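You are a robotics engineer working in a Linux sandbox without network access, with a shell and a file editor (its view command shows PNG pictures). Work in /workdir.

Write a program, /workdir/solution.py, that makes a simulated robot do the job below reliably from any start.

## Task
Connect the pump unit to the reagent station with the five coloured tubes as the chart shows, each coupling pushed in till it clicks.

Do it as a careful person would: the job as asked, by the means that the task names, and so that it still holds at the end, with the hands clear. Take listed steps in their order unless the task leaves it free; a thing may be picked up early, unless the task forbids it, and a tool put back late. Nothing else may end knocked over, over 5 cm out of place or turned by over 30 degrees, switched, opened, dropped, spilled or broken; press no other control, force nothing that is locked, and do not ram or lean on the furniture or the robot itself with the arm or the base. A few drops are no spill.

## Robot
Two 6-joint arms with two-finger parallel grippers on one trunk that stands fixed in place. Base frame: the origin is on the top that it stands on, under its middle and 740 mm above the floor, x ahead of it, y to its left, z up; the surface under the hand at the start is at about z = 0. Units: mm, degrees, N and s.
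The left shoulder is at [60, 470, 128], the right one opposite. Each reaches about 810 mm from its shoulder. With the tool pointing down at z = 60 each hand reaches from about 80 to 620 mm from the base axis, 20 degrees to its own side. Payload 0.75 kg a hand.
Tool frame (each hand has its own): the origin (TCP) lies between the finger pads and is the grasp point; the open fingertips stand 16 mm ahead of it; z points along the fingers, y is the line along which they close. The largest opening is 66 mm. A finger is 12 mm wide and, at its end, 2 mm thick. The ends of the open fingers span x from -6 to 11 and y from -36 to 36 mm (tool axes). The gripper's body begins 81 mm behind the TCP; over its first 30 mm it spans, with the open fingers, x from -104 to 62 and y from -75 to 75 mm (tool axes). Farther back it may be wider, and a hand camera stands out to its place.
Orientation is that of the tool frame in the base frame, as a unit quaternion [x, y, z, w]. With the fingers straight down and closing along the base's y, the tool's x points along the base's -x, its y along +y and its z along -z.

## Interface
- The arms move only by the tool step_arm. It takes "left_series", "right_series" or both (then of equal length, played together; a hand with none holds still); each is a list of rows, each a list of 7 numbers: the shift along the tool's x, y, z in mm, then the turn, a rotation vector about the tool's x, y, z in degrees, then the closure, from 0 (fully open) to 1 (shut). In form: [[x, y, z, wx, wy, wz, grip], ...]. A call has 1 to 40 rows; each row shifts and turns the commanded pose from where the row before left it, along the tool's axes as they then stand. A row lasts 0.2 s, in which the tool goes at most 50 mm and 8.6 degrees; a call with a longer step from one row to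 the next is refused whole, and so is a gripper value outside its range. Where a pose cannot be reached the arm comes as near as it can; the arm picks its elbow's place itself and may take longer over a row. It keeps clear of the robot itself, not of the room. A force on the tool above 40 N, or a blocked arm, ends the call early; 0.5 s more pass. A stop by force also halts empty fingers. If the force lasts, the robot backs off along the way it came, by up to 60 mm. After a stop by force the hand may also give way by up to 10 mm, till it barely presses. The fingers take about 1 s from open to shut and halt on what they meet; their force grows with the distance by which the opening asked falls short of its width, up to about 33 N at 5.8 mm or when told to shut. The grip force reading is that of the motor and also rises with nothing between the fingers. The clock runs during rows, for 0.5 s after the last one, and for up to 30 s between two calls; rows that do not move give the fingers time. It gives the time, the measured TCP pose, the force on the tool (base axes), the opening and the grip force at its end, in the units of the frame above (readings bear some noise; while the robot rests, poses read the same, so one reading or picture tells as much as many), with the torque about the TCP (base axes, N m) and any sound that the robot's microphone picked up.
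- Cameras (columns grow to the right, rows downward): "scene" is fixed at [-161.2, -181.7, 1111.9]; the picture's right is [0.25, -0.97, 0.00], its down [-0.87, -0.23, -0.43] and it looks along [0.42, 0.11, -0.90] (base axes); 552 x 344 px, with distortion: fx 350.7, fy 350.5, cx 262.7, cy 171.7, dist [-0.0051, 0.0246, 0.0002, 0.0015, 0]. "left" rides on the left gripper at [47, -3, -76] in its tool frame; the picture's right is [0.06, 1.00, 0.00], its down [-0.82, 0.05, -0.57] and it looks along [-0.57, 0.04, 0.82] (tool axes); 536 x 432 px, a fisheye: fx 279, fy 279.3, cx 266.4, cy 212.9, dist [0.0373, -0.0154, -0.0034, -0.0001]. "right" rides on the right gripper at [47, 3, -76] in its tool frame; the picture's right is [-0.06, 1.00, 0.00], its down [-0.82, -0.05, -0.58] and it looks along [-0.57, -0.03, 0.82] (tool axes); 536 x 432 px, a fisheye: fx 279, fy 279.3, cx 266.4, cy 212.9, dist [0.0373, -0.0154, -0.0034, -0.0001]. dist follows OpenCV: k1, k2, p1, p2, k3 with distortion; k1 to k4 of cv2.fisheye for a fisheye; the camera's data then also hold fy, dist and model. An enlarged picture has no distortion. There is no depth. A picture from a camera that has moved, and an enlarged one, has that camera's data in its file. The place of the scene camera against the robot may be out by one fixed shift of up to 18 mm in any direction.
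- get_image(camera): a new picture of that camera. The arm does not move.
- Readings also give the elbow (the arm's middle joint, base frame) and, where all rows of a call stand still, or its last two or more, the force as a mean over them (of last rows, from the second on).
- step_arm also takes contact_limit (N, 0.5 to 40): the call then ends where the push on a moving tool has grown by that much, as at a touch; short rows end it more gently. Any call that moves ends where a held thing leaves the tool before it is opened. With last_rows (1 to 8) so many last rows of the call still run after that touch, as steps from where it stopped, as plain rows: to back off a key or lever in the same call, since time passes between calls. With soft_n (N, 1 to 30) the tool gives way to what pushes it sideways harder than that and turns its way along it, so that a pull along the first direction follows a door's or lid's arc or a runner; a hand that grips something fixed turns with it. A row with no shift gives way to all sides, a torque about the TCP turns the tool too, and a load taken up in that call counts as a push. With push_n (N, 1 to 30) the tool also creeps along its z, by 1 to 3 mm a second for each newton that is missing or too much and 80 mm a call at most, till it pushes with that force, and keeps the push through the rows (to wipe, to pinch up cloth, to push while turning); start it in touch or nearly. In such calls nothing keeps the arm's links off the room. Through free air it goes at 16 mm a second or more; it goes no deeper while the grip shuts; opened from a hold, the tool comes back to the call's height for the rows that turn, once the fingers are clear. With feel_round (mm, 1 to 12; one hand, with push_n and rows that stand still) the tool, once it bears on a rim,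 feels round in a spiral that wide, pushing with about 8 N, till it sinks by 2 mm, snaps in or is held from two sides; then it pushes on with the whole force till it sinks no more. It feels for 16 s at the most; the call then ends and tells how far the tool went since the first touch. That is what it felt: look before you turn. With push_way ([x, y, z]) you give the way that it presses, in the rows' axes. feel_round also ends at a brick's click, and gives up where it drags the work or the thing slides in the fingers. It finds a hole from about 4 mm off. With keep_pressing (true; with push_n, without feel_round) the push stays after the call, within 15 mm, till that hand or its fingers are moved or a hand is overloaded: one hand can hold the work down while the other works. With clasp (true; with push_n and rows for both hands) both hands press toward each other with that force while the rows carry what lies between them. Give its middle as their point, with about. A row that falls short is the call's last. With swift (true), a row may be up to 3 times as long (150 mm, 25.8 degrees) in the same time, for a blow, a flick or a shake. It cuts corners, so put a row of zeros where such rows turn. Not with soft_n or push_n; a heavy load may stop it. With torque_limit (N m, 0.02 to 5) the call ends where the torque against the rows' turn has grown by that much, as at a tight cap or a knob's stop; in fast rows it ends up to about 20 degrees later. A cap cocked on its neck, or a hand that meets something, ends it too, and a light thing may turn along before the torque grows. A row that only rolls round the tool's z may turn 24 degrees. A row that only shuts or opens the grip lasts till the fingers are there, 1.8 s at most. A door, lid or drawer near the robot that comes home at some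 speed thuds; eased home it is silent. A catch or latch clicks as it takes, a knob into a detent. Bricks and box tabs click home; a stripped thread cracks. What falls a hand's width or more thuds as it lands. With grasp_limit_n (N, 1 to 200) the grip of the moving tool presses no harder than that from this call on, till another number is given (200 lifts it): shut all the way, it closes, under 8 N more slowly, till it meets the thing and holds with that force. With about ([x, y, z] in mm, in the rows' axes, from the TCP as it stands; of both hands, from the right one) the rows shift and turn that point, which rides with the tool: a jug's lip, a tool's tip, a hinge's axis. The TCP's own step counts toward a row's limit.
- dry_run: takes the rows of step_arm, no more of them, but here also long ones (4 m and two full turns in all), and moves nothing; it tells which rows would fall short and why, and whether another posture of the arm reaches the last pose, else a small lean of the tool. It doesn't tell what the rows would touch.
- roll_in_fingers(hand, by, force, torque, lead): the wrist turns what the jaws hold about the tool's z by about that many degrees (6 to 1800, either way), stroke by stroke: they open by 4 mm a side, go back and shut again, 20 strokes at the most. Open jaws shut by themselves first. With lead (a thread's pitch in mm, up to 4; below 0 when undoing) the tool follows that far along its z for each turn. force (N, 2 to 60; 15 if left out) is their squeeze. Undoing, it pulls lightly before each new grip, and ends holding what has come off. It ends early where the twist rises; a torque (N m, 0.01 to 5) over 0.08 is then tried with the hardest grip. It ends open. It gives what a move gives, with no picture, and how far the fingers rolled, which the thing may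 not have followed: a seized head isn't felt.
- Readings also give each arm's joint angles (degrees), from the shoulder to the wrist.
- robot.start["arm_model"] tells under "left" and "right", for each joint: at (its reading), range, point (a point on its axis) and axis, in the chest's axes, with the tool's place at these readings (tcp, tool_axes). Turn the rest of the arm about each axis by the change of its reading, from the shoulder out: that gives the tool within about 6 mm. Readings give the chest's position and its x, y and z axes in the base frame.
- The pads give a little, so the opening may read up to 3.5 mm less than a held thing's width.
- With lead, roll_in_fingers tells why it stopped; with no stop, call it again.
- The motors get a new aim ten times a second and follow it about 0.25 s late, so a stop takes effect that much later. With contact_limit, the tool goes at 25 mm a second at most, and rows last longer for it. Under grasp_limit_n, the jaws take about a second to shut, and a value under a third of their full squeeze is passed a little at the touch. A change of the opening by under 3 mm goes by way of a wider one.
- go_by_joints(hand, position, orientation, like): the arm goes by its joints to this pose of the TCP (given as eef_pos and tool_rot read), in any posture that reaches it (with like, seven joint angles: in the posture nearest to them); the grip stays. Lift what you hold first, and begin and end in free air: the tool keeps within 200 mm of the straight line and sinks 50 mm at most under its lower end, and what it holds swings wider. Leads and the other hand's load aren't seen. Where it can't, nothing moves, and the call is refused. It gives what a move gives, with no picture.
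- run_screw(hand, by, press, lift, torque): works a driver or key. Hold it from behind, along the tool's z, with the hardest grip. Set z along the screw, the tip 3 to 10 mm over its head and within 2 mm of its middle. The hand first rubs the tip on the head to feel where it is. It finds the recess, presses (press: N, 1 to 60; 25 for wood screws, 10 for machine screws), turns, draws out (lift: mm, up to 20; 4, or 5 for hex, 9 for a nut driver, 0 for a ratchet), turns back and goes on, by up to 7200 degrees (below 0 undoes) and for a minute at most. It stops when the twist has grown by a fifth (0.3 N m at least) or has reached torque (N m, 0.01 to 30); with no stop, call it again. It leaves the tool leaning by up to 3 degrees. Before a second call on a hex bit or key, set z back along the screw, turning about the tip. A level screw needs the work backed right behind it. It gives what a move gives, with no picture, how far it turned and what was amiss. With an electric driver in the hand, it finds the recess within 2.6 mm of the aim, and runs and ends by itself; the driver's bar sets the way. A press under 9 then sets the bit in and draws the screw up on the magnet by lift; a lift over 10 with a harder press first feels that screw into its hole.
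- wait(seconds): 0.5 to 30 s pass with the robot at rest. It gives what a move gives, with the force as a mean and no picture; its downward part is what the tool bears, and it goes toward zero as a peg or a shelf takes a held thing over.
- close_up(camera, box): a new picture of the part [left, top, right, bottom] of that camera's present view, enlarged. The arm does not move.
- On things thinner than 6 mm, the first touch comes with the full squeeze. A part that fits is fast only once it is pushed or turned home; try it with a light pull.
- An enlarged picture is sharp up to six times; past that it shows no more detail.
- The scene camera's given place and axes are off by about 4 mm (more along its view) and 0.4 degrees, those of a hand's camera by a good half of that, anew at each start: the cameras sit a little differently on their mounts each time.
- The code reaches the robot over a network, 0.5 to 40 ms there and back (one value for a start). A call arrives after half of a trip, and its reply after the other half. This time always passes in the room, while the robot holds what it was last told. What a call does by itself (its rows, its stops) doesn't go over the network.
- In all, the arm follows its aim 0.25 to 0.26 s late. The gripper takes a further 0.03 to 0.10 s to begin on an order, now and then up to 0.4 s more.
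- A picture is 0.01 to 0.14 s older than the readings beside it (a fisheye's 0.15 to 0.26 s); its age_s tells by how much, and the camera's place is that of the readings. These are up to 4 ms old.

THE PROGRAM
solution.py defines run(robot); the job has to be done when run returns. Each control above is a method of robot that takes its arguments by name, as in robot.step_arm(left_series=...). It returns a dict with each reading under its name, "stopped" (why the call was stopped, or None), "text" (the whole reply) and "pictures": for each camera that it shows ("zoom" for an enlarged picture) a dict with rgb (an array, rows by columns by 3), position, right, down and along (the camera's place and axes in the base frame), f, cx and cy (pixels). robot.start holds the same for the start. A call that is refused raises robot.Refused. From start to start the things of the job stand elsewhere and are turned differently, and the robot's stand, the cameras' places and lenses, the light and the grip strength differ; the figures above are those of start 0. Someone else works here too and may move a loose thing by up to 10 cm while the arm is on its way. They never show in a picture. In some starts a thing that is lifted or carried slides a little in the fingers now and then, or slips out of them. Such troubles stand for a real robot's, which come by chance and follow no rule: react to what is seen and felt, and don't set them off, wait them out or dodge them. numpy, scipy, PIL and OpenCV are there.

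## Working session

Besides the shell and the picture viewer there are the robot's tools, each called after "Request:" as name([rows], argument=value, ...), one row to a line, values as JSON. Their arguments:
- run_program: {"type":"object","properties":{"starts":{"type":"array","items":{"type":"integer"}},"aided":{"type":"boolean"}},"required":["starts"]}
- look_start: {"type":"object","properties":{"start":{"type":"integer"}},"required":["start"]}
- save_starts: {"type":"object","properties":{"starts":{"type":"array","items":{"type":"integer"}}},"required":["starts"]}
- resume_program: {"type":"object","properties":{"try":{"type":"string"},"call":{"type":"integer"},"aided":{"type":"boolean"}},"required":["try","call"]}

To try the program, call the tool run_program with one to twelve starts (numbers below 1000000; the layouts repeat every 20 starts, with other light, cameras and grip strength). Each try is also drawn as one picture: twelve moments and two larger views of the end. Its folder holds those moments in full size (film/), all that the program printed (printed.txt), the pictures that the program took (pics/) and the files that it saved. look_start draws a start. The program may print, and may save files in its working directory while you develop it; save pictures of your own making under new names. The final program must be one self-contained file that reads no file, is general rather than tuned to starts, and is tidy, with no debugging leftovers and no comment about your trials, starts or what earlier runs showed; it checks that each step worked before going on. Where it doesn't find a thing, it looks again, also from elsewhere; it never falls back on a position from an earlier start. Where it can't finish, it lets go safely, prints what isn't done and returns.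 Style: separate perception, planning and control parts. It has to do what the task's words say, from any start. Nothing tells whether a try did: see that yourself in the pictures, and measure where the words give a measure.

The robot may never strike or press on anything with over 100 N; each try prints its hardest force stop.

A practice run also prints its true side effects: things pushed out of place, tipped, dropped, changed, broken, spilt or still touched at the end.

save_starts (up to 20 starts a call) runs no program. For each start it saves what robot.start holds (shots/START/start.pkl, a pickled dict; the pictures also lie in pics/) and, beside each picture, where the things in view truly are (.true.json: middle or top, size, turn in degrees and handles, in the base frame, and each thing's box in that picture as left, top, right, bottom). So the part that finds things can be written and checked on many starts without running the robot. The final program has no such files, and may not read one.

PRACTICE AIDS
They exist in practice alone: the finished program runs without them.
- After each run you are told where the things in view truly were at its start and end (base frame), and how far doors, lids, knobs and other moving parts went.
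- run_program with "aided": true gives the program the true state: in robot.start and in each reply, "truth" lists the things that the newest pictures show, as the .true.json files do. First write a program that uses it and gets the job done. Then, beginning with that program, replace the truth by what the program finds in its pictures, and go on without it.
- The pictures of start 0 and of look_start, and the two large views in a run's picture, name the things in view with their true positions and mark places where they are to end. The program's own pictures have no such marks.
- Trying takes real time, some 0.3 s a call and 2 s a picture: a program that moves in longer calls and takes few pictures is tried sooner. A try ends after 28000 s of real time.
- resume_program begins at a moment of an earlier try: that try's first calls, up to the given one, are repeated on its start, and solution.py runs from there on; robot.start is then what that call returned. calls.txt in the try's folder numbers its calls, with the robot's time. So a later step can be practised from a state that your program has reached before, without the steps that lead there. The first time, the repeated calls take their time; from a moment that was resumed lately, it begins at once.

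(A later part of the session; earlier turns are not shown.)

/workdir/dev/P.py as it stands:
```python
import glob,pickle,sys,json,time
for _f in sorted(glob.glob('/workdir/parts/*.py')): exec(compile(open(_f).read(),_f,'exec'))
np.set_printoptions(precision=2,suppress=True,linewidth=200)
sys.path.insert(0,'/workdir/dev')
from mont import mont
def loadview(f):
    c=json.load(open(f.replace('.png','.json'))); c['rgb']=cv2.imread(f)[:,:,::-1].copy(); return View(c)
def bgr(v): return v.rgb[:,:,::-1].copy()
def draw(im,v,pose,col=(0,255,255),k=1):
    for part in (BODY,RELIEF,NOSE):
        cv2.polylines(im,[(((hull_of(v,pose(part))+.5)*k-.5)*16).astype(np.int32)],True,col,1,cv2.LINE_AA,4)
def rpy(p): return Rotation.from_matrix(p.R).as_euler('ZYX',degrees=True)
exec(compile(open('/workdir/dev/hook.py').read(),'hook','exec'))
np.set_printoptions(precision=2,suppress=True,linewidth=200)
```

Request:
run_program(starts=[180,181,182,183,184,185,186,187,188,189,190,191])

```text
start 180: the program ran to its end; ended at 998 s after 722 calls; force stops 0; side effects: none; picture: runs/033_start180/film.png
truly, at the start (base frame, mm): blue tube middle [233.0, -37.0, 4.0]; blue coupling middle [172.0, 240.0, 8.0], turned -78.0 degrees; blue coupling middle [272.0, -320.0, 8.0], turned -178.0 degrees; green tube middle [236.0, 158.0, 5.0]; green coupling middle [173.0, 439.0, 8.0], turned -76.0 degrees; green coupling middle [298.0, -123.0, 8.0], turned -77.0 degrees; red tube middle [280.0, 75.0, 3.0]; red coupling middle [295.0, 363.0, 8.0], turned 17.0 degrees; red coupling middle [270.0, -212.0, 8.0], turned 11.0 degrees; yellow tube middle [95.0, 64.0, 3.0]; yellow coupling middle [89.0, 352.0, 8.0], turned -63.0 degrees; yellow coupling middle [102.0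, -224.0, 8.0], turned -106.0 degrees; black tube middle [208.0, 77.0, 3.0]; black coupling middle [269.0, 358.0, 8.0], turned 51.0 degrees; black coupling middle [154.0, -205.0, 8.0], turned -77.0 degrees
truly, at the end (base frame, mm): blue tube middle [221.0, 37.0, 33.0]; blue coupling middle [297.0, 210.0, 60.0], turned -89.0 degrees; blue coupling middle [298.0, -2.0, 60.0], turned 81.0 degrees; green tube middle [204.0, 138.0, 28.0]; green coupling middle [298.0, 318.0, 60.0], turned -47.0 degrees; green coupling middle [298.0, -56.0, 60.0], turned 165.0 degrees; red tube middle [199.0, 11.0, 52.0]; red coupling middle [298.0, 103.0, 60.0], turned -136.0 degrees; red coupling middle [298.0, -110.0, 60.0], turned -90.0 degrees; yellow tube middle [229.0, 36.0, 49.0]; yellow coupling middle [298.0, 263.0, 60.0], turned -83.0 degrees; yellow coupling middle [297.0, -164.0, 60.0], turned -96.0 degrees; black tube middle [204.0, -42.0, 25.0]; black coupling middle [298.0, 156.0, 60.0], turned -109.0 degrees; black coupling middle [297.0, -218.0, 60.0], turned 91.0 degrees
Trouble with the green coupling for the station: the fingers missed it
Trouble with the green coupling for the station: it slipped out
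Trouble with the green coupling for the station: it slipped out
Trouble with the green coupling for the pump: the fingers missed it
Trouble with the red coupling for the station: it is no longer in its port
Trouble with the red coupling for the station: it slipped out
Trouble with the red coupling for the station: it is not to be seen where it lay
Trouble with the red coupling for the station: it was not found
All five tubes are connected.

start 181: the program ran to its end; ended at 580 s after 419 calls; force stops 0; side effects: none; picture: runs/033_start181/film.png
truly, at the start (base frame, mm): blue tube middle [365.0, 83.0, 3.0]; blue coupling middle [410.0, 367.0, 8.0], turned 66.0 degrees; blue coupling middle [309.0, -200.0, 8.0], turned 84.0 degrees; green tube middle [277.0, -31.0, 3.0]; green coupling middle [273.0, 257.0, 8.0], turned -61.0 degrees; green coupling middle [282.0, -319.0, 8.0], turned -69.0 degrees; red tube middle [417.0, 67.0, 3.0]; red coupling middle [460.0, 351.0, 8.0], turned -54.0 degrees; red coupling middle [373.0, -218.0, 8.0], turned -55.0 degrees; yellow tube middle [186.0, 119.0, 3.0]; yellow coupling middle [190.0, 407.0, 8.0], turned -65.0 degrees; yellow coupling middle [182.0, -169.0, 8.0], turned -108.0 degrees; black tube middle [343.0, -16.0, 4.0]; black coupling middle [371.0, 270.0, 8.0], turned 43.0 degrees; black coupling middle [331.0, -304.0, 8.0], turned 1.0 degrees
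truly, at the end (base frame, mm): blue tube middle [306.0, 52.0, 27.0]; blue coupling middle [448.0, 160.0, 60.0], turned 53.0 degrees; blue coupling middle [448.0, -52.0, 60.0], turned -177.0 degrees; green tube middle [331.0, 79.0, 34.0]; green coupling middle [448.0, 268.0, 60.0], turned -85.0 degrees; green coupling middle [448.0, -106.0, 60.0], turned 163.0 degrees; red tube middle [307.0, -50.0, 26.0]; red coupling middle [448.0, 52.0, 60.0], turned -18.0 degrees; red coupling middle [448.0, -160.0, 60.0], turned -122.0 degrees; yellow tube middle [349.0, 0.0, 42.0]; yellow coupling middle [448.0, 214.0, 60.0], turned -118.0 degrees; yellow coupling middle [448.0, -214.0, 60.0], turned 165.0 degrees; black tube middle [335.0, -81.0, 26.0]; black coupling middle [448.0, 106.0, 60.0], turned 55.0 degrees; black coupling middle [448.0, -268.0, 60.0], turned -134.0 degrees
All five tubes are connected.

start 182: the program ran to its end; ended at 595 s after 405 calls; force stops 0; side effects: none; picture: runs/033_start182/film.png
truly, at the start (base frame, mm): blue tube middle [200.0, 39.0, 3.0]; blue coupling middle [193.0, 327.0, 8.0], turned -89.0 degrees; blue coupling middle [206.0, -249.0, 8.0], turned -97.0 degrees; green tube middle [105.0, 35.0, 3.0]; green coupling middle [83.0, 323.0, 8.0], turned -57.0 degrees; green coupling middle [128.0, -252.0, 8.0], turned -65.0 degrees; red tube middle [254.0, -102.0, 3.0]; red coupling middle [266.0, 185.0, 8.0], turned -48.0 degrees; red coupling middle [242.0, -390.0, 8.0], turned -49.0 degrees; yellow tube middle [63.0, 51.0, 3.0]; yellow coupling middle [42.0, 338.0, 8.0], turned -60.0 degrees; yellow coupling middle [84.0, -236.0, 8.0], turned -103.0 degrees; black tube middle [168.0, -48.0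, 3.0]; black coupling middle [161.0, 240.0, 8.0], turned -60.0 degrees; black coupling middle [175.0, -336.0, 8.0], turned -68.0 degrees
truly, at the end (base frame, mm): blue tube middle [158.0, -3.0, 25.0]; blue coupling middle [298.0, 110.0, 60.0], turned 58.0 degrees; blue coupling middle [298.0, -102.0, 60.0], turned 126.0 degrees; green tube middle [181.0, 29.0, 36.0]; green coupling middle [298.0, 218.0, 60.0], turned -71.0 degrees; green coupling middle [298.0, -156.0, 60.0], turned -74.0 degrees; red tube middle [160.0, -92.0, 25.0]; red coupling middle [298.0, 2.0, 60.0], turned -83.0 degrees; red coupling middle [297.0, -210.0, 60.0], turned 111.0 degrees; yellow tube middle [197.0, -50.0, 44.0]; yellow coupling middle [298.0, 164.0, 60.0], turned -74.0 degrees; yellow coupling middle [298.0, -264.0, 60.0], turned -26.0 degrees; black tube middle [181.0, -132.0, 35.0]; black coupling middle [298.0, 56.0, 60.0], turned 118.0 degrees; black coupling middle [298.0, -318.0, 60.0], turned -93.0 degrees
All five tubes are connected.

start 183: the program ran to its end; ended at 612 s after 392 calls; force stops 0; side effects: none; picture: runs/033_start183/film.png
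truly, at the start (base frame, mm): blue tube middle [389.0, 86.0, 3.0]; blue coupling middle [364.0, 373.0, 8.0], turned -77.0 degrees; blue coupling middle [435.0, -196.0, 8.0], turned 109.0 degrees; green tube middle [277.0, 24.0, 3.0]; green coupling middle [279.0, 313.0, 8.0], turned -62.0 degrees; green coupling middle [274.0, -263.0, 8.0], turned -70.0 degrees; red tube middle [427.0, -68.0, 4.0]; red coupling middle [445.0, 217.0, 8.0], turned -147.0 degrees; red coupling middle [385.0, -352.0, 8.0], turned 36.0 degrees; yellow tube middle [233.0, -79.0, 3.0]; yellow coupling middle [231.0, 210.0, 8.0], turned -64.0 degrees; yellow coupling middle [235.0, -366.0, 8.0], turned -107.0 degrees; black tube middle [309.0, -26.0, 3.0]; black coupling middle [311.0, 262.0, 8.0], turned -62.0 degrees; black coupling middle [308.0, -314.0, 8.0], turned -70.0 degrees
truly, at the end (base frame, mm): blue tube middle [326.0, 5.0, 26.0]; blue coupling middle [448.0, 160.0, 60.0], turned 40.0 degrees; blue coupling middle [448.0, -52.0, 60.0], turned -130.0 degrees; green tube middle [334.0, 72.0, 31.0]; green coupling middle [448.0, 268.0, 60.0], turned 2.0 degrees; green coupling middle [448.0, -106.0, 60.0], turned -66.0 degrees; red tube middle [322.0, -7.0, 31.0]; red coupling middle [448.0, 52.0, 60.0], turned 54.0 degrees; red coupling middle [448.0, -160.0, 60.0], turned -98.0 degrees; yellow tube middle [348.0, -1.0, 44.0]; yellow coupling middle [448.0, 214.0, 60.0], turned -92.0 degrees; yellow coupling middle [448.0, -214.0, 60.0], turned -89.0 degrees; black tube middle [336.0, -69.0, 26.0]; black coupling middle [448.0, 106.0, 60.0], turned -81.0 degrees; black coupling middle [448.0, -268.0, 60.0], turned -90.0 degrees
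All five tubes are connected.

start 184: the program ran to its end; ended at 580 s after 431 calls; force stops 0; side effects: none; picture: runs/033_start184/film.png
truly, at the start (base frame, mm): blue tube middle [195.0, 63.0, 3.0]; blue coupling middle [201.0, 351.0, 8.0], turned -91.0 degrees; blue coupling middle [189.0, -225.0, 8.0], turned -99.0 degrees; green tube middle [108.0, 39.0, 4.0]; green coupling middle [126.0, 325.0, 8.0], turned -58.0 degrees; green coupling middle [81.0, -247.0, 8.0], turned 104.0 degrees; red tube middle [317.0, -79.0, 3.0]; red coupling middle [308.0, 209.0, 8.0], turned -44.0 degrees; red coupling middle [325.0, -367.0, 8.0], turned -45.0 degrees; yellow tube middle [86.0, 22.0, 3.0]; yellow coupling middle [34.0, 305.0, 8.0], turned -79.0 degrees; yellow coupling middle [147.0, -257.0, 8.0], turned -59.0 degrees; black tube middle [238.0, -69.0, 3.0]; black coupling middle [230.0, 218.0, 8.0], turned -60.0 degrees; black coupling middle [246.0, -357.0, 8.0], turned -68.0 degrees
truly, at the end (base frame, mm): blue tube middle [207.0, -2.0, 25.0]; blue coupling middle [348.0, 110.0, 60.0], turned 68.0 degrees; blue coupling middle [348.0, -102.0, 60.0], turned -162.0 degrees; green tube middle [231.0, 30.0, 35.0]; green coupling middle [348.0, 218.0, 60.0], turned 85.0 degrees; green coupling middle [348.0, -156.0, 60.0], turned -80.0 degrees; red tube middle [207.0, -106.0, 26.0]; red coupling middle [348.0, 2.0, 60.0], turned -76.0 degrees; red coupling middle [348.0, -210.0, 60.0], turned 144.0 degrees; yellow tube middle [248.0, -54.0, 43.0]; yellow coupling middle [348.0, 164.0, 60.0], turned 92.0 degrees; yellow coupling middle [348.0, -264.0, 60.0], turned 176.0 degrees; black tube middle [235.0, -133.0, 26.0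]; black coupling middle [348.0, 56.0, 60.0], turned -32.0 degrees; black coupling middle [348.0, -318.0, 60.0], turned -163.0 degrees
All five tubes are connected.

start 185: the program ran to its end; ended at 590 s after 411 calls; force stops 0; side effects: none; picture: runs/033_start185/film.png
truly, at the start (base frame, mm): blue tube middle [318.0, 64.0, 3.0]; blue coupling middle [325.0, 352.0, 8.0], turned -91.0 degrees; blue coupling middle [311.0, -224.0, 8.0], turned -99.0 degrees; green tube middle [156.0, 71.0, 3.0]; green coupling middle [99.0, 352.0, 8.0], turned -83.0 degrees; green coupling middle [232.0, -205.0, 8.0], turned 4.0 degrees; red tube middle [360.0, -36.0, 4.0]; red coupling middle [337.0, 251.0, 8.0], turned 77.0 degrees; red coupling middle [400.0, -321.0, 9.0], turned -79.0 degrees; yellow tube middle [195.0, -50.0, 4.0]; yellow coupling middle [180.0, 235.0, 8.0], turned -178.0 degrees; yellow coupling middle [176.0, -336.0, 8.0], turned 119.0 degrees; black tube middle [383.0, -144.0, 3.0]; black coupling middle [388.0, 143.0, 8.0], turned -76.0 degrees; black coupling middle [353.0, -430.0, 8.0], turned -40.0 degrees
truly, at the end (base frame, mm): blue tube middle [268.0, 20.0, 27.0]; blue coupling middle [398.0, 110.0, 60.0], turned -9.0 degrees; blue coupling middle [398.0, -102.0, 60.0], turned -151.0 degrees; green tube middle [281.0, 20.0, 34.0]; green coupling middle [398.0, 218.0, 60.0], turned 69.0 degrees; green coupling middle [398.0, -156.0, 60.0], turned 128.0 degrees; red tube middle [280.0, -48.0, 29.0]; red coupling middle [398.0, 2.0, 60.0], turned 50.0 degrees; red coupling middle [398.0, -210.0, 60.0], turned 141.0 degrees; yellow tube middle [298.0, -49.0, 42.0]; yellow coupling middle [398.0, 164.0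, 60.0], turned 88.0 degrees; yellow coupling middle [398.0, -264.0, 60.0], turned 65.0 degrees; black tube middle [286.0, -133.0, 26.0]; black coupling middle [398.0, 56.0, 60.0], turned -131.0 degrees; black coupling middle [398.0, -318.0, 60.0], turned -103.0 degrees
All five tubes are connected.

start 186: the program ran to its end; ended at 607 s after 441 calls; force stops 0; side effects: none; picture: runs/033_start186/film.png
truly, at the start (base frame, mm): blue tube middle [319.0, 97.0, 3.0]; blue coupling middle [303.0, 385.0, 8.0], turned 101.0 degrees; blue coupling middle [331.0, -190.0, 8.0], turned 106.0 degrees; green tube middle [225.0, 94.0, 4.0]; green coupling middle [230.0, 373.0, 8.0], turned -93.0 degrees; green coupling middle [148.0, -180.0, 8.0], turned -57.0 degrees; red tube middle [296.0, 26.0, 4.0]; red coupling middle [333.0, 312.0, 8.0], turned -97.0 degrees; red coupling middle [272.0, -260.0, 8.0], turned 40.0 degrees; yellow tube middle [107.0, -17.0, 3.0]; yellow coupling middle [93.0, 271.0, 8.0], turned -61.0 degrees; yellow coupling middle [121.0, -304.0, 8.0], turned -104.0 degrees; black tube middle [190.0, 28.0, 3.0]; black coupling middle [164.0, 315.0, 8.0], turned -63.0 degrees; black coupling middle [200.0, -258.0, 8.0], turned -69.0 degrees
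truly, at the end (base frame, mm): blue tube middle [225.0, 8.0, 28.0]; blue coupling middle [348.0, 160.0, 60.0], turned 94.0 degrees; blue coupling middle [348.0, -52.0, 60.0], turned 175.0 degrees; green tube middle [240.0, 72.0, 26.0]; green coupling middle [348.0, 268.0, 60.0], turned 10.0 degrees; green coupling middle [348.0, -106.0, 60.0], turned 61.0 degrees; red tube middle [251.0, -45.0, 46.0]; red coupling middle [348.0, 52.0, 60.0], turned -76.0 degrees; red coupling middle [348.0, -160.0, 60.0], turned -50.0 degrees; yellow tube middle [249.0, -1.0, 43.0]; yellow coupling middle [348.0, 214.0, 60.0], turned -102.0 degrees; yellow coupling middle [348.0, -214.0, 60.0], turned 103.0 degrees; black tube middle [235.0, -75.0, 25.0]; black coupling middle [348.0, 106.0, 60.0], turned -80.0 degrees; black coupling middle [348.0, -268.0, 60.0], turned 107.0 degrees
Trouble with the green coupling for the station: it is not to be seen where it lay
All five tubes are connected.

start 187: the program ran to its end; ended at 685 s after 486 calls; force stops 0; side effects: none; picture: runs/033_start187/film.png
truly, at the start (base frame, mm): blue tube middle [241.0, 41.0, 3.0]; blue coupling middle [212.0, 327.0, 8.0], turned -84.0 degrees; blue coupling middle [270.0, -246.0, 8.0], turned -92.0 degrees; green tube middle [162.0, 22.0, 3.0]; green coupling middle [161.0, 310.0, 8.0], turned -62.0 degrees; green coupling middle [162.0, -266.0, 8.0], turned -69.0 degrees; red tube middle [307.0, 17.0, 7.0]; red coupling middle [323.0, 303.0, 8.0], turned 172.0 degrees; red coupling middle [346.0, -267.0, 8.0], turned 10.0 degrees; yellow tube middle [77.0, 24.0, 3.0]; yellow coupling middle [101.0, 311.0, 8.0], turned -69.0 degrees; yellow coupling middle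 [53.0, -263.0, 8.0], turned -112.0 degrees; black tube middle [323.0, -59.0, 3.0]; black coupling middle [342.0, 227.0, 8.0], turned 33.0 degrees; black coupling middle [317.0, -345.0, 8.0], turned -121.0 degrees
truly, at the end (base frame, mm): blue tube middle [210.0, 14.0, 22.0]; blue coupling middle [348.0, 110.0, 60.0], turned 72.0 degrees; blue coupling middle [348.0, -102.0, 60.0], turned 152.0 degrees; green tube middle [235.0, 23.0, 33.0]; green coupling middle [347.0, 218.0, 60.0], turned 113.0 degrees; green coupling middle [348.0, -156.0, 60.0], turned -161.0 degrees; red tube middle [233.0, -56.0, 33.0]; red coupling middle [348.0, 2.0, 60.0], turned 89.0 degrees; red coupling middle [348.0, -210.0, 60.0], turned 90.0 degrees; yellow tube middle [245.0, -49.0, 37.0]; yellow coupling middle [348.0, 164.0, 60.0], turned 84.0 degrees; yellow coupling middle [348.0, -264.0, 60.0], turned -124.0 degrees; black tube middle [234.0, -137.0, 28.0]; black coupling middle [348.0, 56.0, 60.0], turned 37.0 degrees; black coupling middle [348.0, -318.0, 60.0], turned 151.0 degrees
Trouble with the red coupling for the pump: stopped in row 4 (left hand): the held thing left the tool; the commanded pose is now the measured one
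Trouble with the red coupling for the pump: stopped in row 4 (left hand): the held thing left the tool; the commanded pose is now the measured one
Trouble with the yellow coupling for the station: stopped in row 5 (right hand): the held thing left the tool; the commanded pose is now the measured one
All five tubes are connected.

start 188: the program ran to its end; ended at 587 s after 433 calls; force stops 0; side effects: none; picture: runs/033_start188/film.png
truly, at the start (base frame, mm): blue tube middle [254.0, -49.0, 3.0]; blue coupling middle [249.0, 239.0, 8.0], turned -89.0 degrees; blue coupling middle [259.0, -337.0, 8.0], turned -97.0 degrees; green tube middle [179.0, -62.0, 3.0]; green coupling middle [182.0, 226.0, 8.0], turned -62.0 degrees; green coupling middle [175.0, -350.0, 8.0], turned -70.0 degrees; red tube middle [325.0, -97.0, 3.0]; red coupling middle [337.0, 190.0, 8.0], turned -48.0 degrees; red coupling middle [313.0, -385.0, 8.0], turned -49.0 degrees; yellow tube middle [106.0, 78.0, 3.0]; yellow coupling middle [158.0, 362.0, 8.0], turned -74.0 degrees; yellow coupling middle [55.0, -205.0, 8.0], turned -117.0 degrees; black tube middle [215.0, -50.0, 3.0]; black coupling middle [215.0, 238.0, 8.0], turned -66.0 degrees; black coupling middle [215.0, -338.0, 8.0], turned -72.0 degrees
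truly, at the end (base frame, mm): blue tube middle [209.0, -9.0, 25.0]; blue coupling middle [348.0, 110.0, 60.0], turned 77.0 degrees; blue coupling middle [348.0, -102.0, 60.0], turned 176.0 degrees; green tube middle [231.0, 29.0, 35.0]; green coupling middle [348.0, 218.0, 60.0], turned -60.0 degrees; green coupling middle [348.0, -156.0, 60.0], turned -82.0 degrees; red tube middle [209.0, -104.0, 25.0]; red coupling middle [348.0, 2.0, 60.0], turned -22.0 degrees; red coupling middle [348.0, -210.0, 60.0], turned -105.0 degrees; yellow tube middle [248.0, -50.0, 43.0]; yellow coupling middle [348.0, 164.0, 60.0], turned -81.0 degrees; yellow coupling middle [348.0, -264.0, 60.0], turned -131.0 degrees; black tube middle [232.0, -137.0, 36.0]; black coupling middle [348.0, 56.0, 60.0], turned -83.0 degrees; black coupling middle [348.0, -318.0, 60.0], turned -111.0 degrees
All five tubes are connected.

start 189: the program ran to its end; ended at 707 s after 448 calls; force stops 0; side effects: none; picture: runs/033_start189/film.png
truly, at the start (base frame, mm): blue tube middle [268.0, 58.0, 5.0]; blue coupling middle [296.0, 344.0, 8.0], turned -6.0 degrees; blue coupling middle [190.0, -216.0, 8.0], turned 155.0 degrees; green tube middle [218.0, -135.0, 4.0]; green coupling middle [229.0, 152.0, 8.0], turned 29.0 degrees; green coupling middle [229.0, -422.0, 8.0], turned -87.0 degrees; red tube middle [208.0, 64.0, 4.0]; red coupling middle [157.0, 347.0, 8.0], turned 134.0 degrees; red coupling middle [265.0, -218.0, 9.0], turned -75.0 degrees; yellow tube middle [70.0, -12.0, 3.0]; yellow coupling middle [114.0, 271.0, 8.0], turned 69.0 degrees; yellow coupling middle [33.0, -297.0, 8.0], turned -34.0 degrees; black tube middle [92.0, 60.0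, 4.0]; black coupling middle [13.0, 336.0, 8.0], turned -47.0 degrees; black coupling middle [146.0, -222.0, 8.0], turned -56.0 degrees
truly, at the end (base frame, mm): blue tube middle [223.0, -67.0, 30.0]; blue coupling middle [298.0, 110.0, 60.0], turned -90.0 degrees; blue coupling middle [298.0, -102.0, 60.0], turned -38.0 degrees; green tube middle [190.0, 28.0, 29.0]; green coupling middle [298.0, 218.0, 60.0], turned 36.0 degrees; green coupling middle [298.0, -156.0, 60.0], turned 154.0 degrees; red tube middle [185.0, -67.0, 35.0]; red coupling middle [298.0, 2.0, 60.0], turned 89.0 degrees; red coupling middle [298.0, -210.0, 60.0], turned -142.0 degrees; yellow tube middle [196.0, -48.0, 38.0]; yellow coupling middle [298.0, 164.0, 60.0], turned -51.0 degrees; yellow coupling middle [298.0, -264.0, 60.0], turned -101.0 degrees; black tube middle [187.0, -134.0, 33.0]; black coupling middle [298.0, 56.0, 60.0], turned -87.0 degrees; black coupling middle [298.0, -318.0, 60.0], turned 151.0 degrees
All five tubes are connected.

start 190: the program ran to its end; ended at 539 s after 403 calls; force stops 0; side effects: none; picture: runs/033_start190/film.png
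truly, at the start (base frame, mm): blue tube middle [263.0, 102.0, 4.0]; blue coupling middle [217.0, 386.0, 8.0], turned 144.0 degrees; blue coupling middle [312.0, -181.0, 8.0], turned 16.0 degrees; green tube middle [266.0, 86.0, 3.0]; green coupling middle [294.0, 373.0, 8.0], turned 30.0 degrees; green coupling middle [231.0, -199.0, 8.0], turned -101.0 degrees; red tube middle [350.0, -38.0, 5.0]; red coupling middle [373.0, 248.0, 9.0], turned -100.0 degrees; red coupling middle [338.0, -325.0, 8.0], turned -54.0 degrees; yellow tube middle [231.0, -86.0, 3.0]; yellow coupling middle [177.0, 197.0, 8.0], turned 79.0 degrees; yellow coupling middle [284.0, -369.0, 8.0], turned -57.0 degrees; black tube middle [361.0, 44.0, 4.0]; black coupling middle [359.0, 332.0, 8.0], turned -101.0 degrees; black coupling middle [360.0, -243.0, 8.0], turned -167.0 degrees
truly, at the end (base frame, mm): blue tube middle [272.0, 76.0, 26.0]; blue coupling middle [398.0, 160.0, 60.0], turned -116.0 degrees; blue coupling middle [398.0, -52.0, 60.0], turned -97.0 degrees; green tube middle [281.0, 80.0, 28.0]; green coupling middle [398.0, 268.0, 60.0], turned 41.0 degrees; green coupling middle [398.0, -106.0, 60.0], turned -81.0 degrees; red tube middle [266.0, -52.0, 26.0]; red coupling middle [398.0, 52.0, 60.0], turned -41.0 degrees; red coupling middle [398.0, -160.0, 60.0], turned -67.0 degrees; yellow tube middle [298.0, -1.0, 42.0]; yellow coupling middle [398.0, 214.0, 60.0], turned -94.0 degrees; yellow coupling middle [398.0, -214.0, 60.0], turned -95.0 degrees; black tube middle [282.0, -81.0, 31.0]; black coupling middle [398.0, 106.0, 60.0], turned -99.0 degrees; black coupling middle [398.0, -268.0, 60.0], turned -132.0 degrees
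All five tubes are connected.

start 191: the program ran to its end; ended at 697 s after 474 calls; force stops 0; side effects: none; picture: runs/033_start191/film.png
truly, at the start (base frame, mm): blue tube middle [290.0, -81.0, 3.0]; blue coupling middle [251.0, 204.0, 8.0], turned -84.0 degrees; blue coupling middle [330.0, -366.0, 8.0], turned -94.0 degrees; green tube middle [197.0, -102.0, 3.0]; green coupling middle [158.0, 183.0, 8.0], turned -30.0 degrees; green coupling middle [239.0, -386.0, 8.0], turned -90.0 degrees; red tube middle [315.0, 2.0, 3.0]; red coupling middle [298.0, 289.0, 8.0], turned -42.0 degrees; red coupling middle [332.0, -286.0, 8.0], turned -43.0 degrees; yellow tube middle [107.0, 51.0, 3.0]; yellow coupling middle [140.0, 337.0, 8.0], turned -71.0 degrees; yellow coupling middle [74.0, -235.0, 8.0], turned -114.0 degrees; black tube middle [222.0, 47.0, 3.0]; black coupling middle [223.0, 335.0, 8.0], turned 30.0 degrees; black coupling middle [226.0, -241.0, 8.0], turned 101.0 degrees
truly, at the end (base frame, mm): blue tube middle [219.0, 31.0, 26.0]; blue coupling middle [348.0, 160.0, 60.0], turned 25.0 degrees; blue coupling middle [348.0, -52.0, 60.0], turned -120.0 degrees; green tube middle [233.0, 71.0, 36.0]; green coupling middle [348.0, 268.0, 60.0], turned 93.0 degrees; green coupling middle [348.0, -106.0, 60.0], turned -71.0 degrees; red tube middle [216.0, -16.0, 26.0]; red coupling middle [348.0, 52.0, 60.0], turned -11.0 degrees; red coupling middle [348.0, -160.0, 60.0], turned -114.0 degrees; yellow tube middle [249.0, 3.0, 43.0]; yellow coupling middle [348.0, 214.0, 60.0], turned 80.0 degrees; yellow coupling middle [348.0, -214.0, 60.0], turned -103.0 degrees; black tube middle [253.0, -77.0, 50.0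]; black coupling middle [348.0, 106.0, 60.0], turned -134.0 degrees; black coupling middle [348.0, -268.0, 60.0], turned -68.0 degrees
Trouble with the yellow coupling for the station: it is not to be seen where it lay
All five tubes are connected.
```

View /workdir/runs/033_start180/film.png

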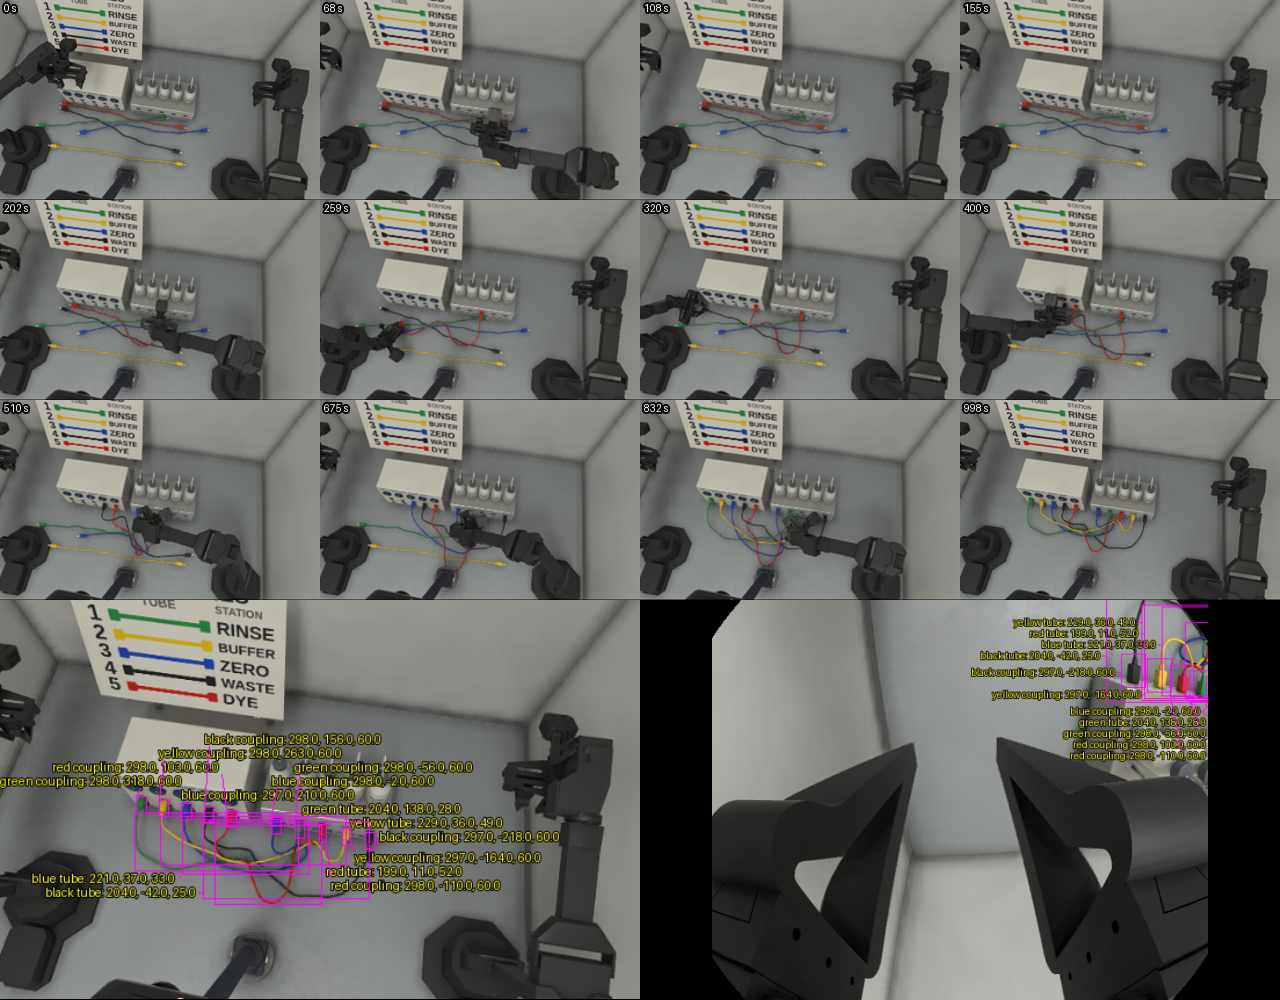

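```bash
cd /workdir; ls runs/033_start180 ; ls runs/033_start180/pics | wc -l; head -c 600 runs/033_start180/calls.txt; echo; tail -n 190 runs/033_start180/calls.txt | cut -c1-70 | awk '{printf "%s | ", $0} NR%3==0{print ""}'
```

```text
calls.txt
film
film.png
pics
printed.txt
solution.py
470
1 0.8 s go_by_joints
2 2.7 s step_arm
3 3.5 s go_by_joints
4 4.4 s step_arm
5 4.4 s close_up
6 4.4 s close_up
7 4.4 s close_up
8 4.5 s close_up
9 4.5 s close_up
10 4.5 s close_up
11 28.2 s step_arm
12 28.3 s get_image
13 29.8 s step_arm
14 29.8 s get_image
15 32.2 s step_arm
16 32.2 s get_image
17 33.8 s step_arm
18 33.8 s get_image
19 39.2 s step_arm
20 68.3 s step_arm
21 68.3 s get_image
22 69.8 s step_arm
23 69.9 s get_image
24 72.2 s step_arm
25 72.2 s get_image
26 73.8 s step_arm
27 73.8 s get_image
28 79.2 s step_arm
29 98.9 s step_arm
30 99.0 s close_up
31 108.5 s step_arm
32 112.1 s st
533 795.0 s step_arm | 534 796.0 s step_arm | 535 796.9 s step_arm | 
536 797.8 s step_arm | 537 798.7 s step_arm | 538 800.1 s step_arm | 
539 801.4 s step_arm | 540 803.9 s step_arm | 541 803.9 s close_up | 
542 803.9 s close_up | 543 804.0 s close_up | 544 804.0 s close_up | 
545 804.1 s close_up | 546 804.2 s close_up | 547 804.2 s close_up | 
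548 804.3 s close_up | 549 804.3 s close_up | 550 804.4 s close_up | 
551 808.1 s step_arm | 552 808.2 s close_up | 553 809.8 s step_arm | 
554 809.8 s close_up | 555 811.4 s step_arm | 556 811.4 s close_up | 
557 812.6 s step_arm | 558 812.6 s close_up | 559 813.8 s step_arm | 
560 815.1 s step_arm | 561 818.1 s step_arm | 562 818.1 s close_up | 
563 818.2 s close_up | 564 818.2 s close_up | 565 818.2 s close_up | 
566 818.2 s close_up | 567 818.2 s close_up | 568 822.7 s step_arm | 
569 822.8 s get_image | 570 826.4 s step_arm | 571 826.4 s close_up | 
572 826.4 s close_up | 573 826.5 s close_up | 574 826.5 s close_up | 
575 826.5 s close_up | 576 826.5 s close_up | 577 832.3 s step_arm | 
578 832.3 s close_up | 579 833.6 s step_arm | 580 833.6 s close_up | 
581 835.2 s step_arm | 582 836.2 s step_arm | 583 837.1 s step_arm | 
584 838.4 s step_arm | 585 840.5 s step_arm | 586 841.6 s step_arm | 
587 843.7 s step_arm | 588 845.1 s step_arm | 589 845.1 s close_up | 
590 846.5 s step_arm | 591 847.9 s step_arm | 592 849.0 s step_arm | 
593 850.5 s step_arm | 594 851.8 s step_arm | 595 853.2 s step_arm | 
596 854.5 s step_arm | 597 854.5 s close_up | 598 856.3 s step_arm | 
599 856.3 s close_up | 600 857.7 s step_arm | 601 857.7 s close_up | 
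602 858.7 s step_arm | 603 860.2 s step_arm | 604 861.2 s step_arm | 
605 862.1 s step_arm | 606 868.0 s step_arm | 607 869.7 s step_arm | 
608 870.8 s step_arm | 609 872.3 s step_arm | 610 873.6 s step_arm | 
611 877.5 s step_arm | 612 877.5 s close_up | 613 877.6 s close_up | 
614 877.6 s close_up | 615 877.6 s close_up | 616 877.6 s close_up | 
617 877.6 s close_up | 618 882.4 s step_arm | 619 882.4 s close_up | 
620 883.9 s step_arm | 621 883.9 s close_up | 622 885.3 s step_arm | 
623 885.3 s close_up | 624 887.1 s step_arm | 625 888.0 s step_arm | 
626 889.0 s step_arm | 627 891.5 s step_arm | 628 892.6 s step_arm | 
629 894.1 s step_arm | 630 895.3 s step_arm | 631 896.6 s step_arm | 
632 896.6 s close_up | 633 898.0 s step_arm | 634 899.2 s step_arm | 
635 900.3 s step_arm | 636 901.9 s step_arm | 637 903.2 s step_arm | 
638 904.5 s step_arm | 639 905.7 s step_arm | 640 905.7 s close_up | 
641 906.6 s get_image | 642 908.2 s step_arm | 643 909.5 s step_arm | 
644 912.8 s step_arm | 645 912.9 s close_up | 646 912.9 s close_up | 
647 912.9 s close_up | 648 912.9 s close_up | 649 912.9 s close_up | 
650 913.0 s close_up | 651 917.0 s step_arm | 652 917.0 s get_image | 
653 920.0 s step_arm | 654 920.0 s get_image | 655 922.6 s step_arm | 
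656 922.6 s get_image | 657 926.2 s step_arm | 658 926.2 s get_image | 
659 929.6 s step_arm | 660 929.7 s get_image | 661 936.9 s step_arm | 
662 936.9 s get_image | 663 938.3 s step_arm | 664 939.7 s step_arm | 
665 947.1 s step_arm | 666 947.1 s close_up | 667 947.1 s close_up | 
668 947.1 s close_up | 669 947.2 s close_up | 670 947.2 s close_up | 
671 947.2 s close_up | 672 948.0 s close_up | 673 951.8 s step_arm | 
674 951.8 s close_up | 675 953.4 s step_arm | 676 953.4 s close_up | 
677 955.0 s step_arm | 678 955.0 s close_up | 679 956.2 s step_arm | 
680 956.2 s close_up | 681 957.4 s step_arm | 682 958.7 s step_arm | 
683 962.1 s step_arm | 684 966.4 s step_arm | 685 966.4 s close_up | 
686 968.2 s step_arm | 687 968.3 s close_up | 688 969.5 s step_arm | 
689 969.5 s close_up | 690 971.1 s step_arm | 691 972.1 s step_arm | 
692 973.0 s step_arm | 693 974.7 s step_arm | 694 975.8 s step_arm | 
695 977.5 s step_arm | 696 978.6 s step_arm | 697 980.0 s step_arm | 
698 980.0 s close_up | 699 981.2 s step_arm | 700 982.3 s step_arm | 
701 983.3 s step_arm | 702 984.4 s step_arm | 703 985.3 s step_arm | 
704 986.2 s step_arm | 705 987.2 s step_arm | 706 988.1 s step_arm | 
707 989.2 s step_arm | 708 990.5 s step_arm | 709 991.4 s step_arm | 
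710 992.9 s step_arm | 711 994.2 s step_arm | 712 997.4 s step_arm | 
713 997.4 s close_up | 714 997.5 s close_up | 715 997.5 s close_up | 
716 997.6 s close_up | 717 997.6 s close_up | 718 997.7 s close_up | 
719 997.7 s close_up | 720 997.8 s close_up | 721 997.8 s close_up | 
722 997.9 s close_up | 
```

```bash
cd /workdir && ls runs/033_start180/pics | grep png | tr '\n' ' ' | cut -c1-3600; ls runs/033_start180/film; cat dev/pick.py
```

```text
000_left.png 000_right.png 000_scene.png 005_zoom.png 006_zoom.png 007_zoom.png 008_zoom.png 009_zoom.png 010_zoom.png 013_left.png 015_left.png 017_left.png 020_left.png 025_right.png 027_right.png 029_right.png 032_right.png 037_zoom.png 041_zoom.png 045_zoom.png 047_zoom.png 051_zoom.png 053_zoom.png 065_zoom.png 066_zoom.png 067_zoom.png 068_zoom.png 069_zoom.png 070_zoom.png 073_zoom.png 075_zoom.png 087_zoom.png 089_zoom.png 092_zoom.png 099_zoom.png 114_zoom.png 130_zoom.png 131_zoom.png 132_zoom.png 133_zoom.png 134_zoom.png 135_zoom.png 138_zoom.png 140_zoom.png 155_zoom.png 158_zoom.png 160_zoom.png 168_zoom.png 185_zoom.png 186_zoom.png 187_zoom.png 188_zoom.png 189_zoom.png 190_zoom.png 192_zoom.png 194_zoom.png 208_zoom.png 211_zoom.png 213_zoom.png 228_zoom.png 229_left.png 231_zoom.png 233_zoom.png 241_zoom.png 258_zoom.png 259_zoom.png 260_zoom.png 261_zoom.png 262_zoom.png 263_zoom.png 265_zoom.png 267_zoom.png 279_zoom.png 280_zoom.png 281_zoom.png 282_zoom.png 283_zoom.png 284_zoom.png 287_zoom.png 289_zoom.png 301_zoom.png 303_zoom.png 312_zoom.png 326_zoom.png 327_zoom.png 328_zoom.png 329_zoom.png 330_zoom.png 331_zoom.png 334_zoom.png 336_zoom.png 349_zoom.png 350_zoom.png 351_zoom.png 352_zoom.png 353_zoom.png 354_zoom.png 357_zoom.png 359_zoom.png 366_zoom.png 384_zoom.png 385_zoom.png 386_zoom.png 387_zoom.png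 388_zoom.png 389_zoom.png 391_zoom.png 393_zoom.png 412_zoom.png 413_zoom.png 414_zoom.png 415_zoom.png 416_zoom.png 417_zoom.png 419_zoom.png 421_zoom.png 430_zoom.png 448_zoom.png 449_zoom.png 450_zoom.png 451_zoom.png 452_zoom.png 453_zoom.png 455_zoom.png 457_zoom.png 467_zoom.png 481_zoom.png 482_zoom.png 483_zoom.png 484_zoom.png 485_zoom.png 486_zoom.png 488_zoom.png 490_zoom.png 498_zoom.png 512_zoom.png 513_zoom.png 514_zoom.png 515_zoom.png 516_zoom.png 517_zoom.png 519_zoom.png 521_zoom.png 530_zoom.png 547_zoom.png 548_zoom.png 549_zoom.png 550_zoom.png 551_zoom.png 552_zoom.png 554_zoom.png 556_zoom.png 565_zoom.png 582_zoom.png 583_zoom.png 584_zoom.png 585_zoom.png 586_zoom.png 587_zoom.png 588_zoom.png 589_zoom.png 590_zoom.png 591_zoom.png 593_zoom.png 595_zoom.png 597_zoom.png 599_zoom.png 603_zoom.png 604_zoom.png 605_zoom.png 606_zoom.png 607_zoom.png 608_zoom.png 610_right.png 612_zoom.png 613_zoom.png 614_zoom.png 615_zoom.png 616_zoom.png 617_zoom.png 620_zoom.png 622_zoom.png 631_zoom.png 639_zoom.png 641_zoom.png 643_zoom.png 655_zoom.png 656_zoom.png 657_zoom.png 658_zoom.png 659_zoom.png 660_zoom.png 662_zoom.png 664_zoom.png 666_zoom.png 675_zoom.png 683_zoom.png 684_right.png 688_zoom.png 689_zoom.png 690_zoom.png 691_zoom.png 692_zoom.png 693_zoom.png 695_right.png 697_right.png 699_right.png 702_right.png 704_right.png 706_right.png 710_zoom.png 711_zoom.png 712_zoom.png 713_zoom.png 714_zoom.png 715_zoom.png 716_zoom.png 718_zoom.png 720_zoom.png 722_zoom.png 724_zoom.png 729_zoom.png 731_zoom.png 733_zoom.png 743_zoom.png 758_zoom.png 759_zoom.png 760_zoom.png 761_zoom.png 762_zoom.png 763_zoom.png 764_zoom.png 765_zoom.png 766_zoom.png 767_zoom.png 
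00_0s.png
01_68s.png
02_108s.png
03_155s.png
04_202s.png
05_259s.png
06_320s.png
07_400s.png
08_510s.png
09_675s.png
10_832s.png
11_998s.png
# usage: pick.py cols w run:call,call run:call ...  montage with fits (yellow/magenta) and failed guesses (cyan)
exec(open('/workdir/dev/P.py').read())
out=[]
for a in sys.argv[3:]:
    run,calls=a.split(':'); L=undump('runs/'+run+'/log.pkl'); calls=list(map(int,calls.split(',')))
    ims={}; im=None
    for e in L:
        if e['kind']=='view':
            v=e['view']; im=None
            if e['call'] in calls: im=bgr(v); ims[e['call']]=(im,e)
        if im is None: continue
        if e['kind']=='fit': draw(im,v,e['pose'])
        if e['kind']=='nofit': draw(im,v,e['args'][1][0],(255,255,0))
        if e['kind'] in('ring','noring'):
            t=np.linspace(0,6.283,40); p=e['pose'] or e['args'][0]
            cv2.polylines(im,[(v.project(p(np.c_[0*t,11.2*np.cos(t),11.2*np.sin(t)]))*16).astype(np.int32)],True,(255,0,255) if e['pose'] else (255,255,0),1,cv2.LINE_AA,4)
    for c in calls:
        im,e=ims[c]
        if e['arm']: im=im[::-1,::-1].copy()
        cv2.putText(im,run.split('start')[1]+':'+str(c),(5,30),0,1.0,(255,0,255),2); out.append(im)
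mont(out,'v/a.png',int(sys.argv[1]),int(sys.argv[2]))
```

```bash
cd /workdir && python3 - <<'E'
import cv2,numpy as np,json
d='runs/033_start180/pics/'
def mont(ns,out,cols=4,w=380,h=300):
    ims=[]
    for n in ns:
        im=cv2.imread(d+'%03d_zoom.png'%n); k=min(w/im.shape[1],h/im.shape[0])
        im=cv2.resize(im,None,fx=k,fy=k,interpolation=cv2.INTER_AREA)
        c=np.zeros((h,w,3),np.uint8); c[:im.shape[0],:im.shape[1]]=im
        cv2.putText(c,str(n),(5,25),0,0.8,(255,0,255),2); ims.append(c)
    while len(ims)%cols: ims.append(np.zeros((h,w,3),np.uint8))
    cv2.imwrite(out,np.vstack([np.hstack(ims[i:i+cols]) for i in range(0,len(ims),cols)]))
mont([189,262,283,330,353,388,416,452,485,516,551,591],'v/a.png')
E
```

```text
(no output)
```

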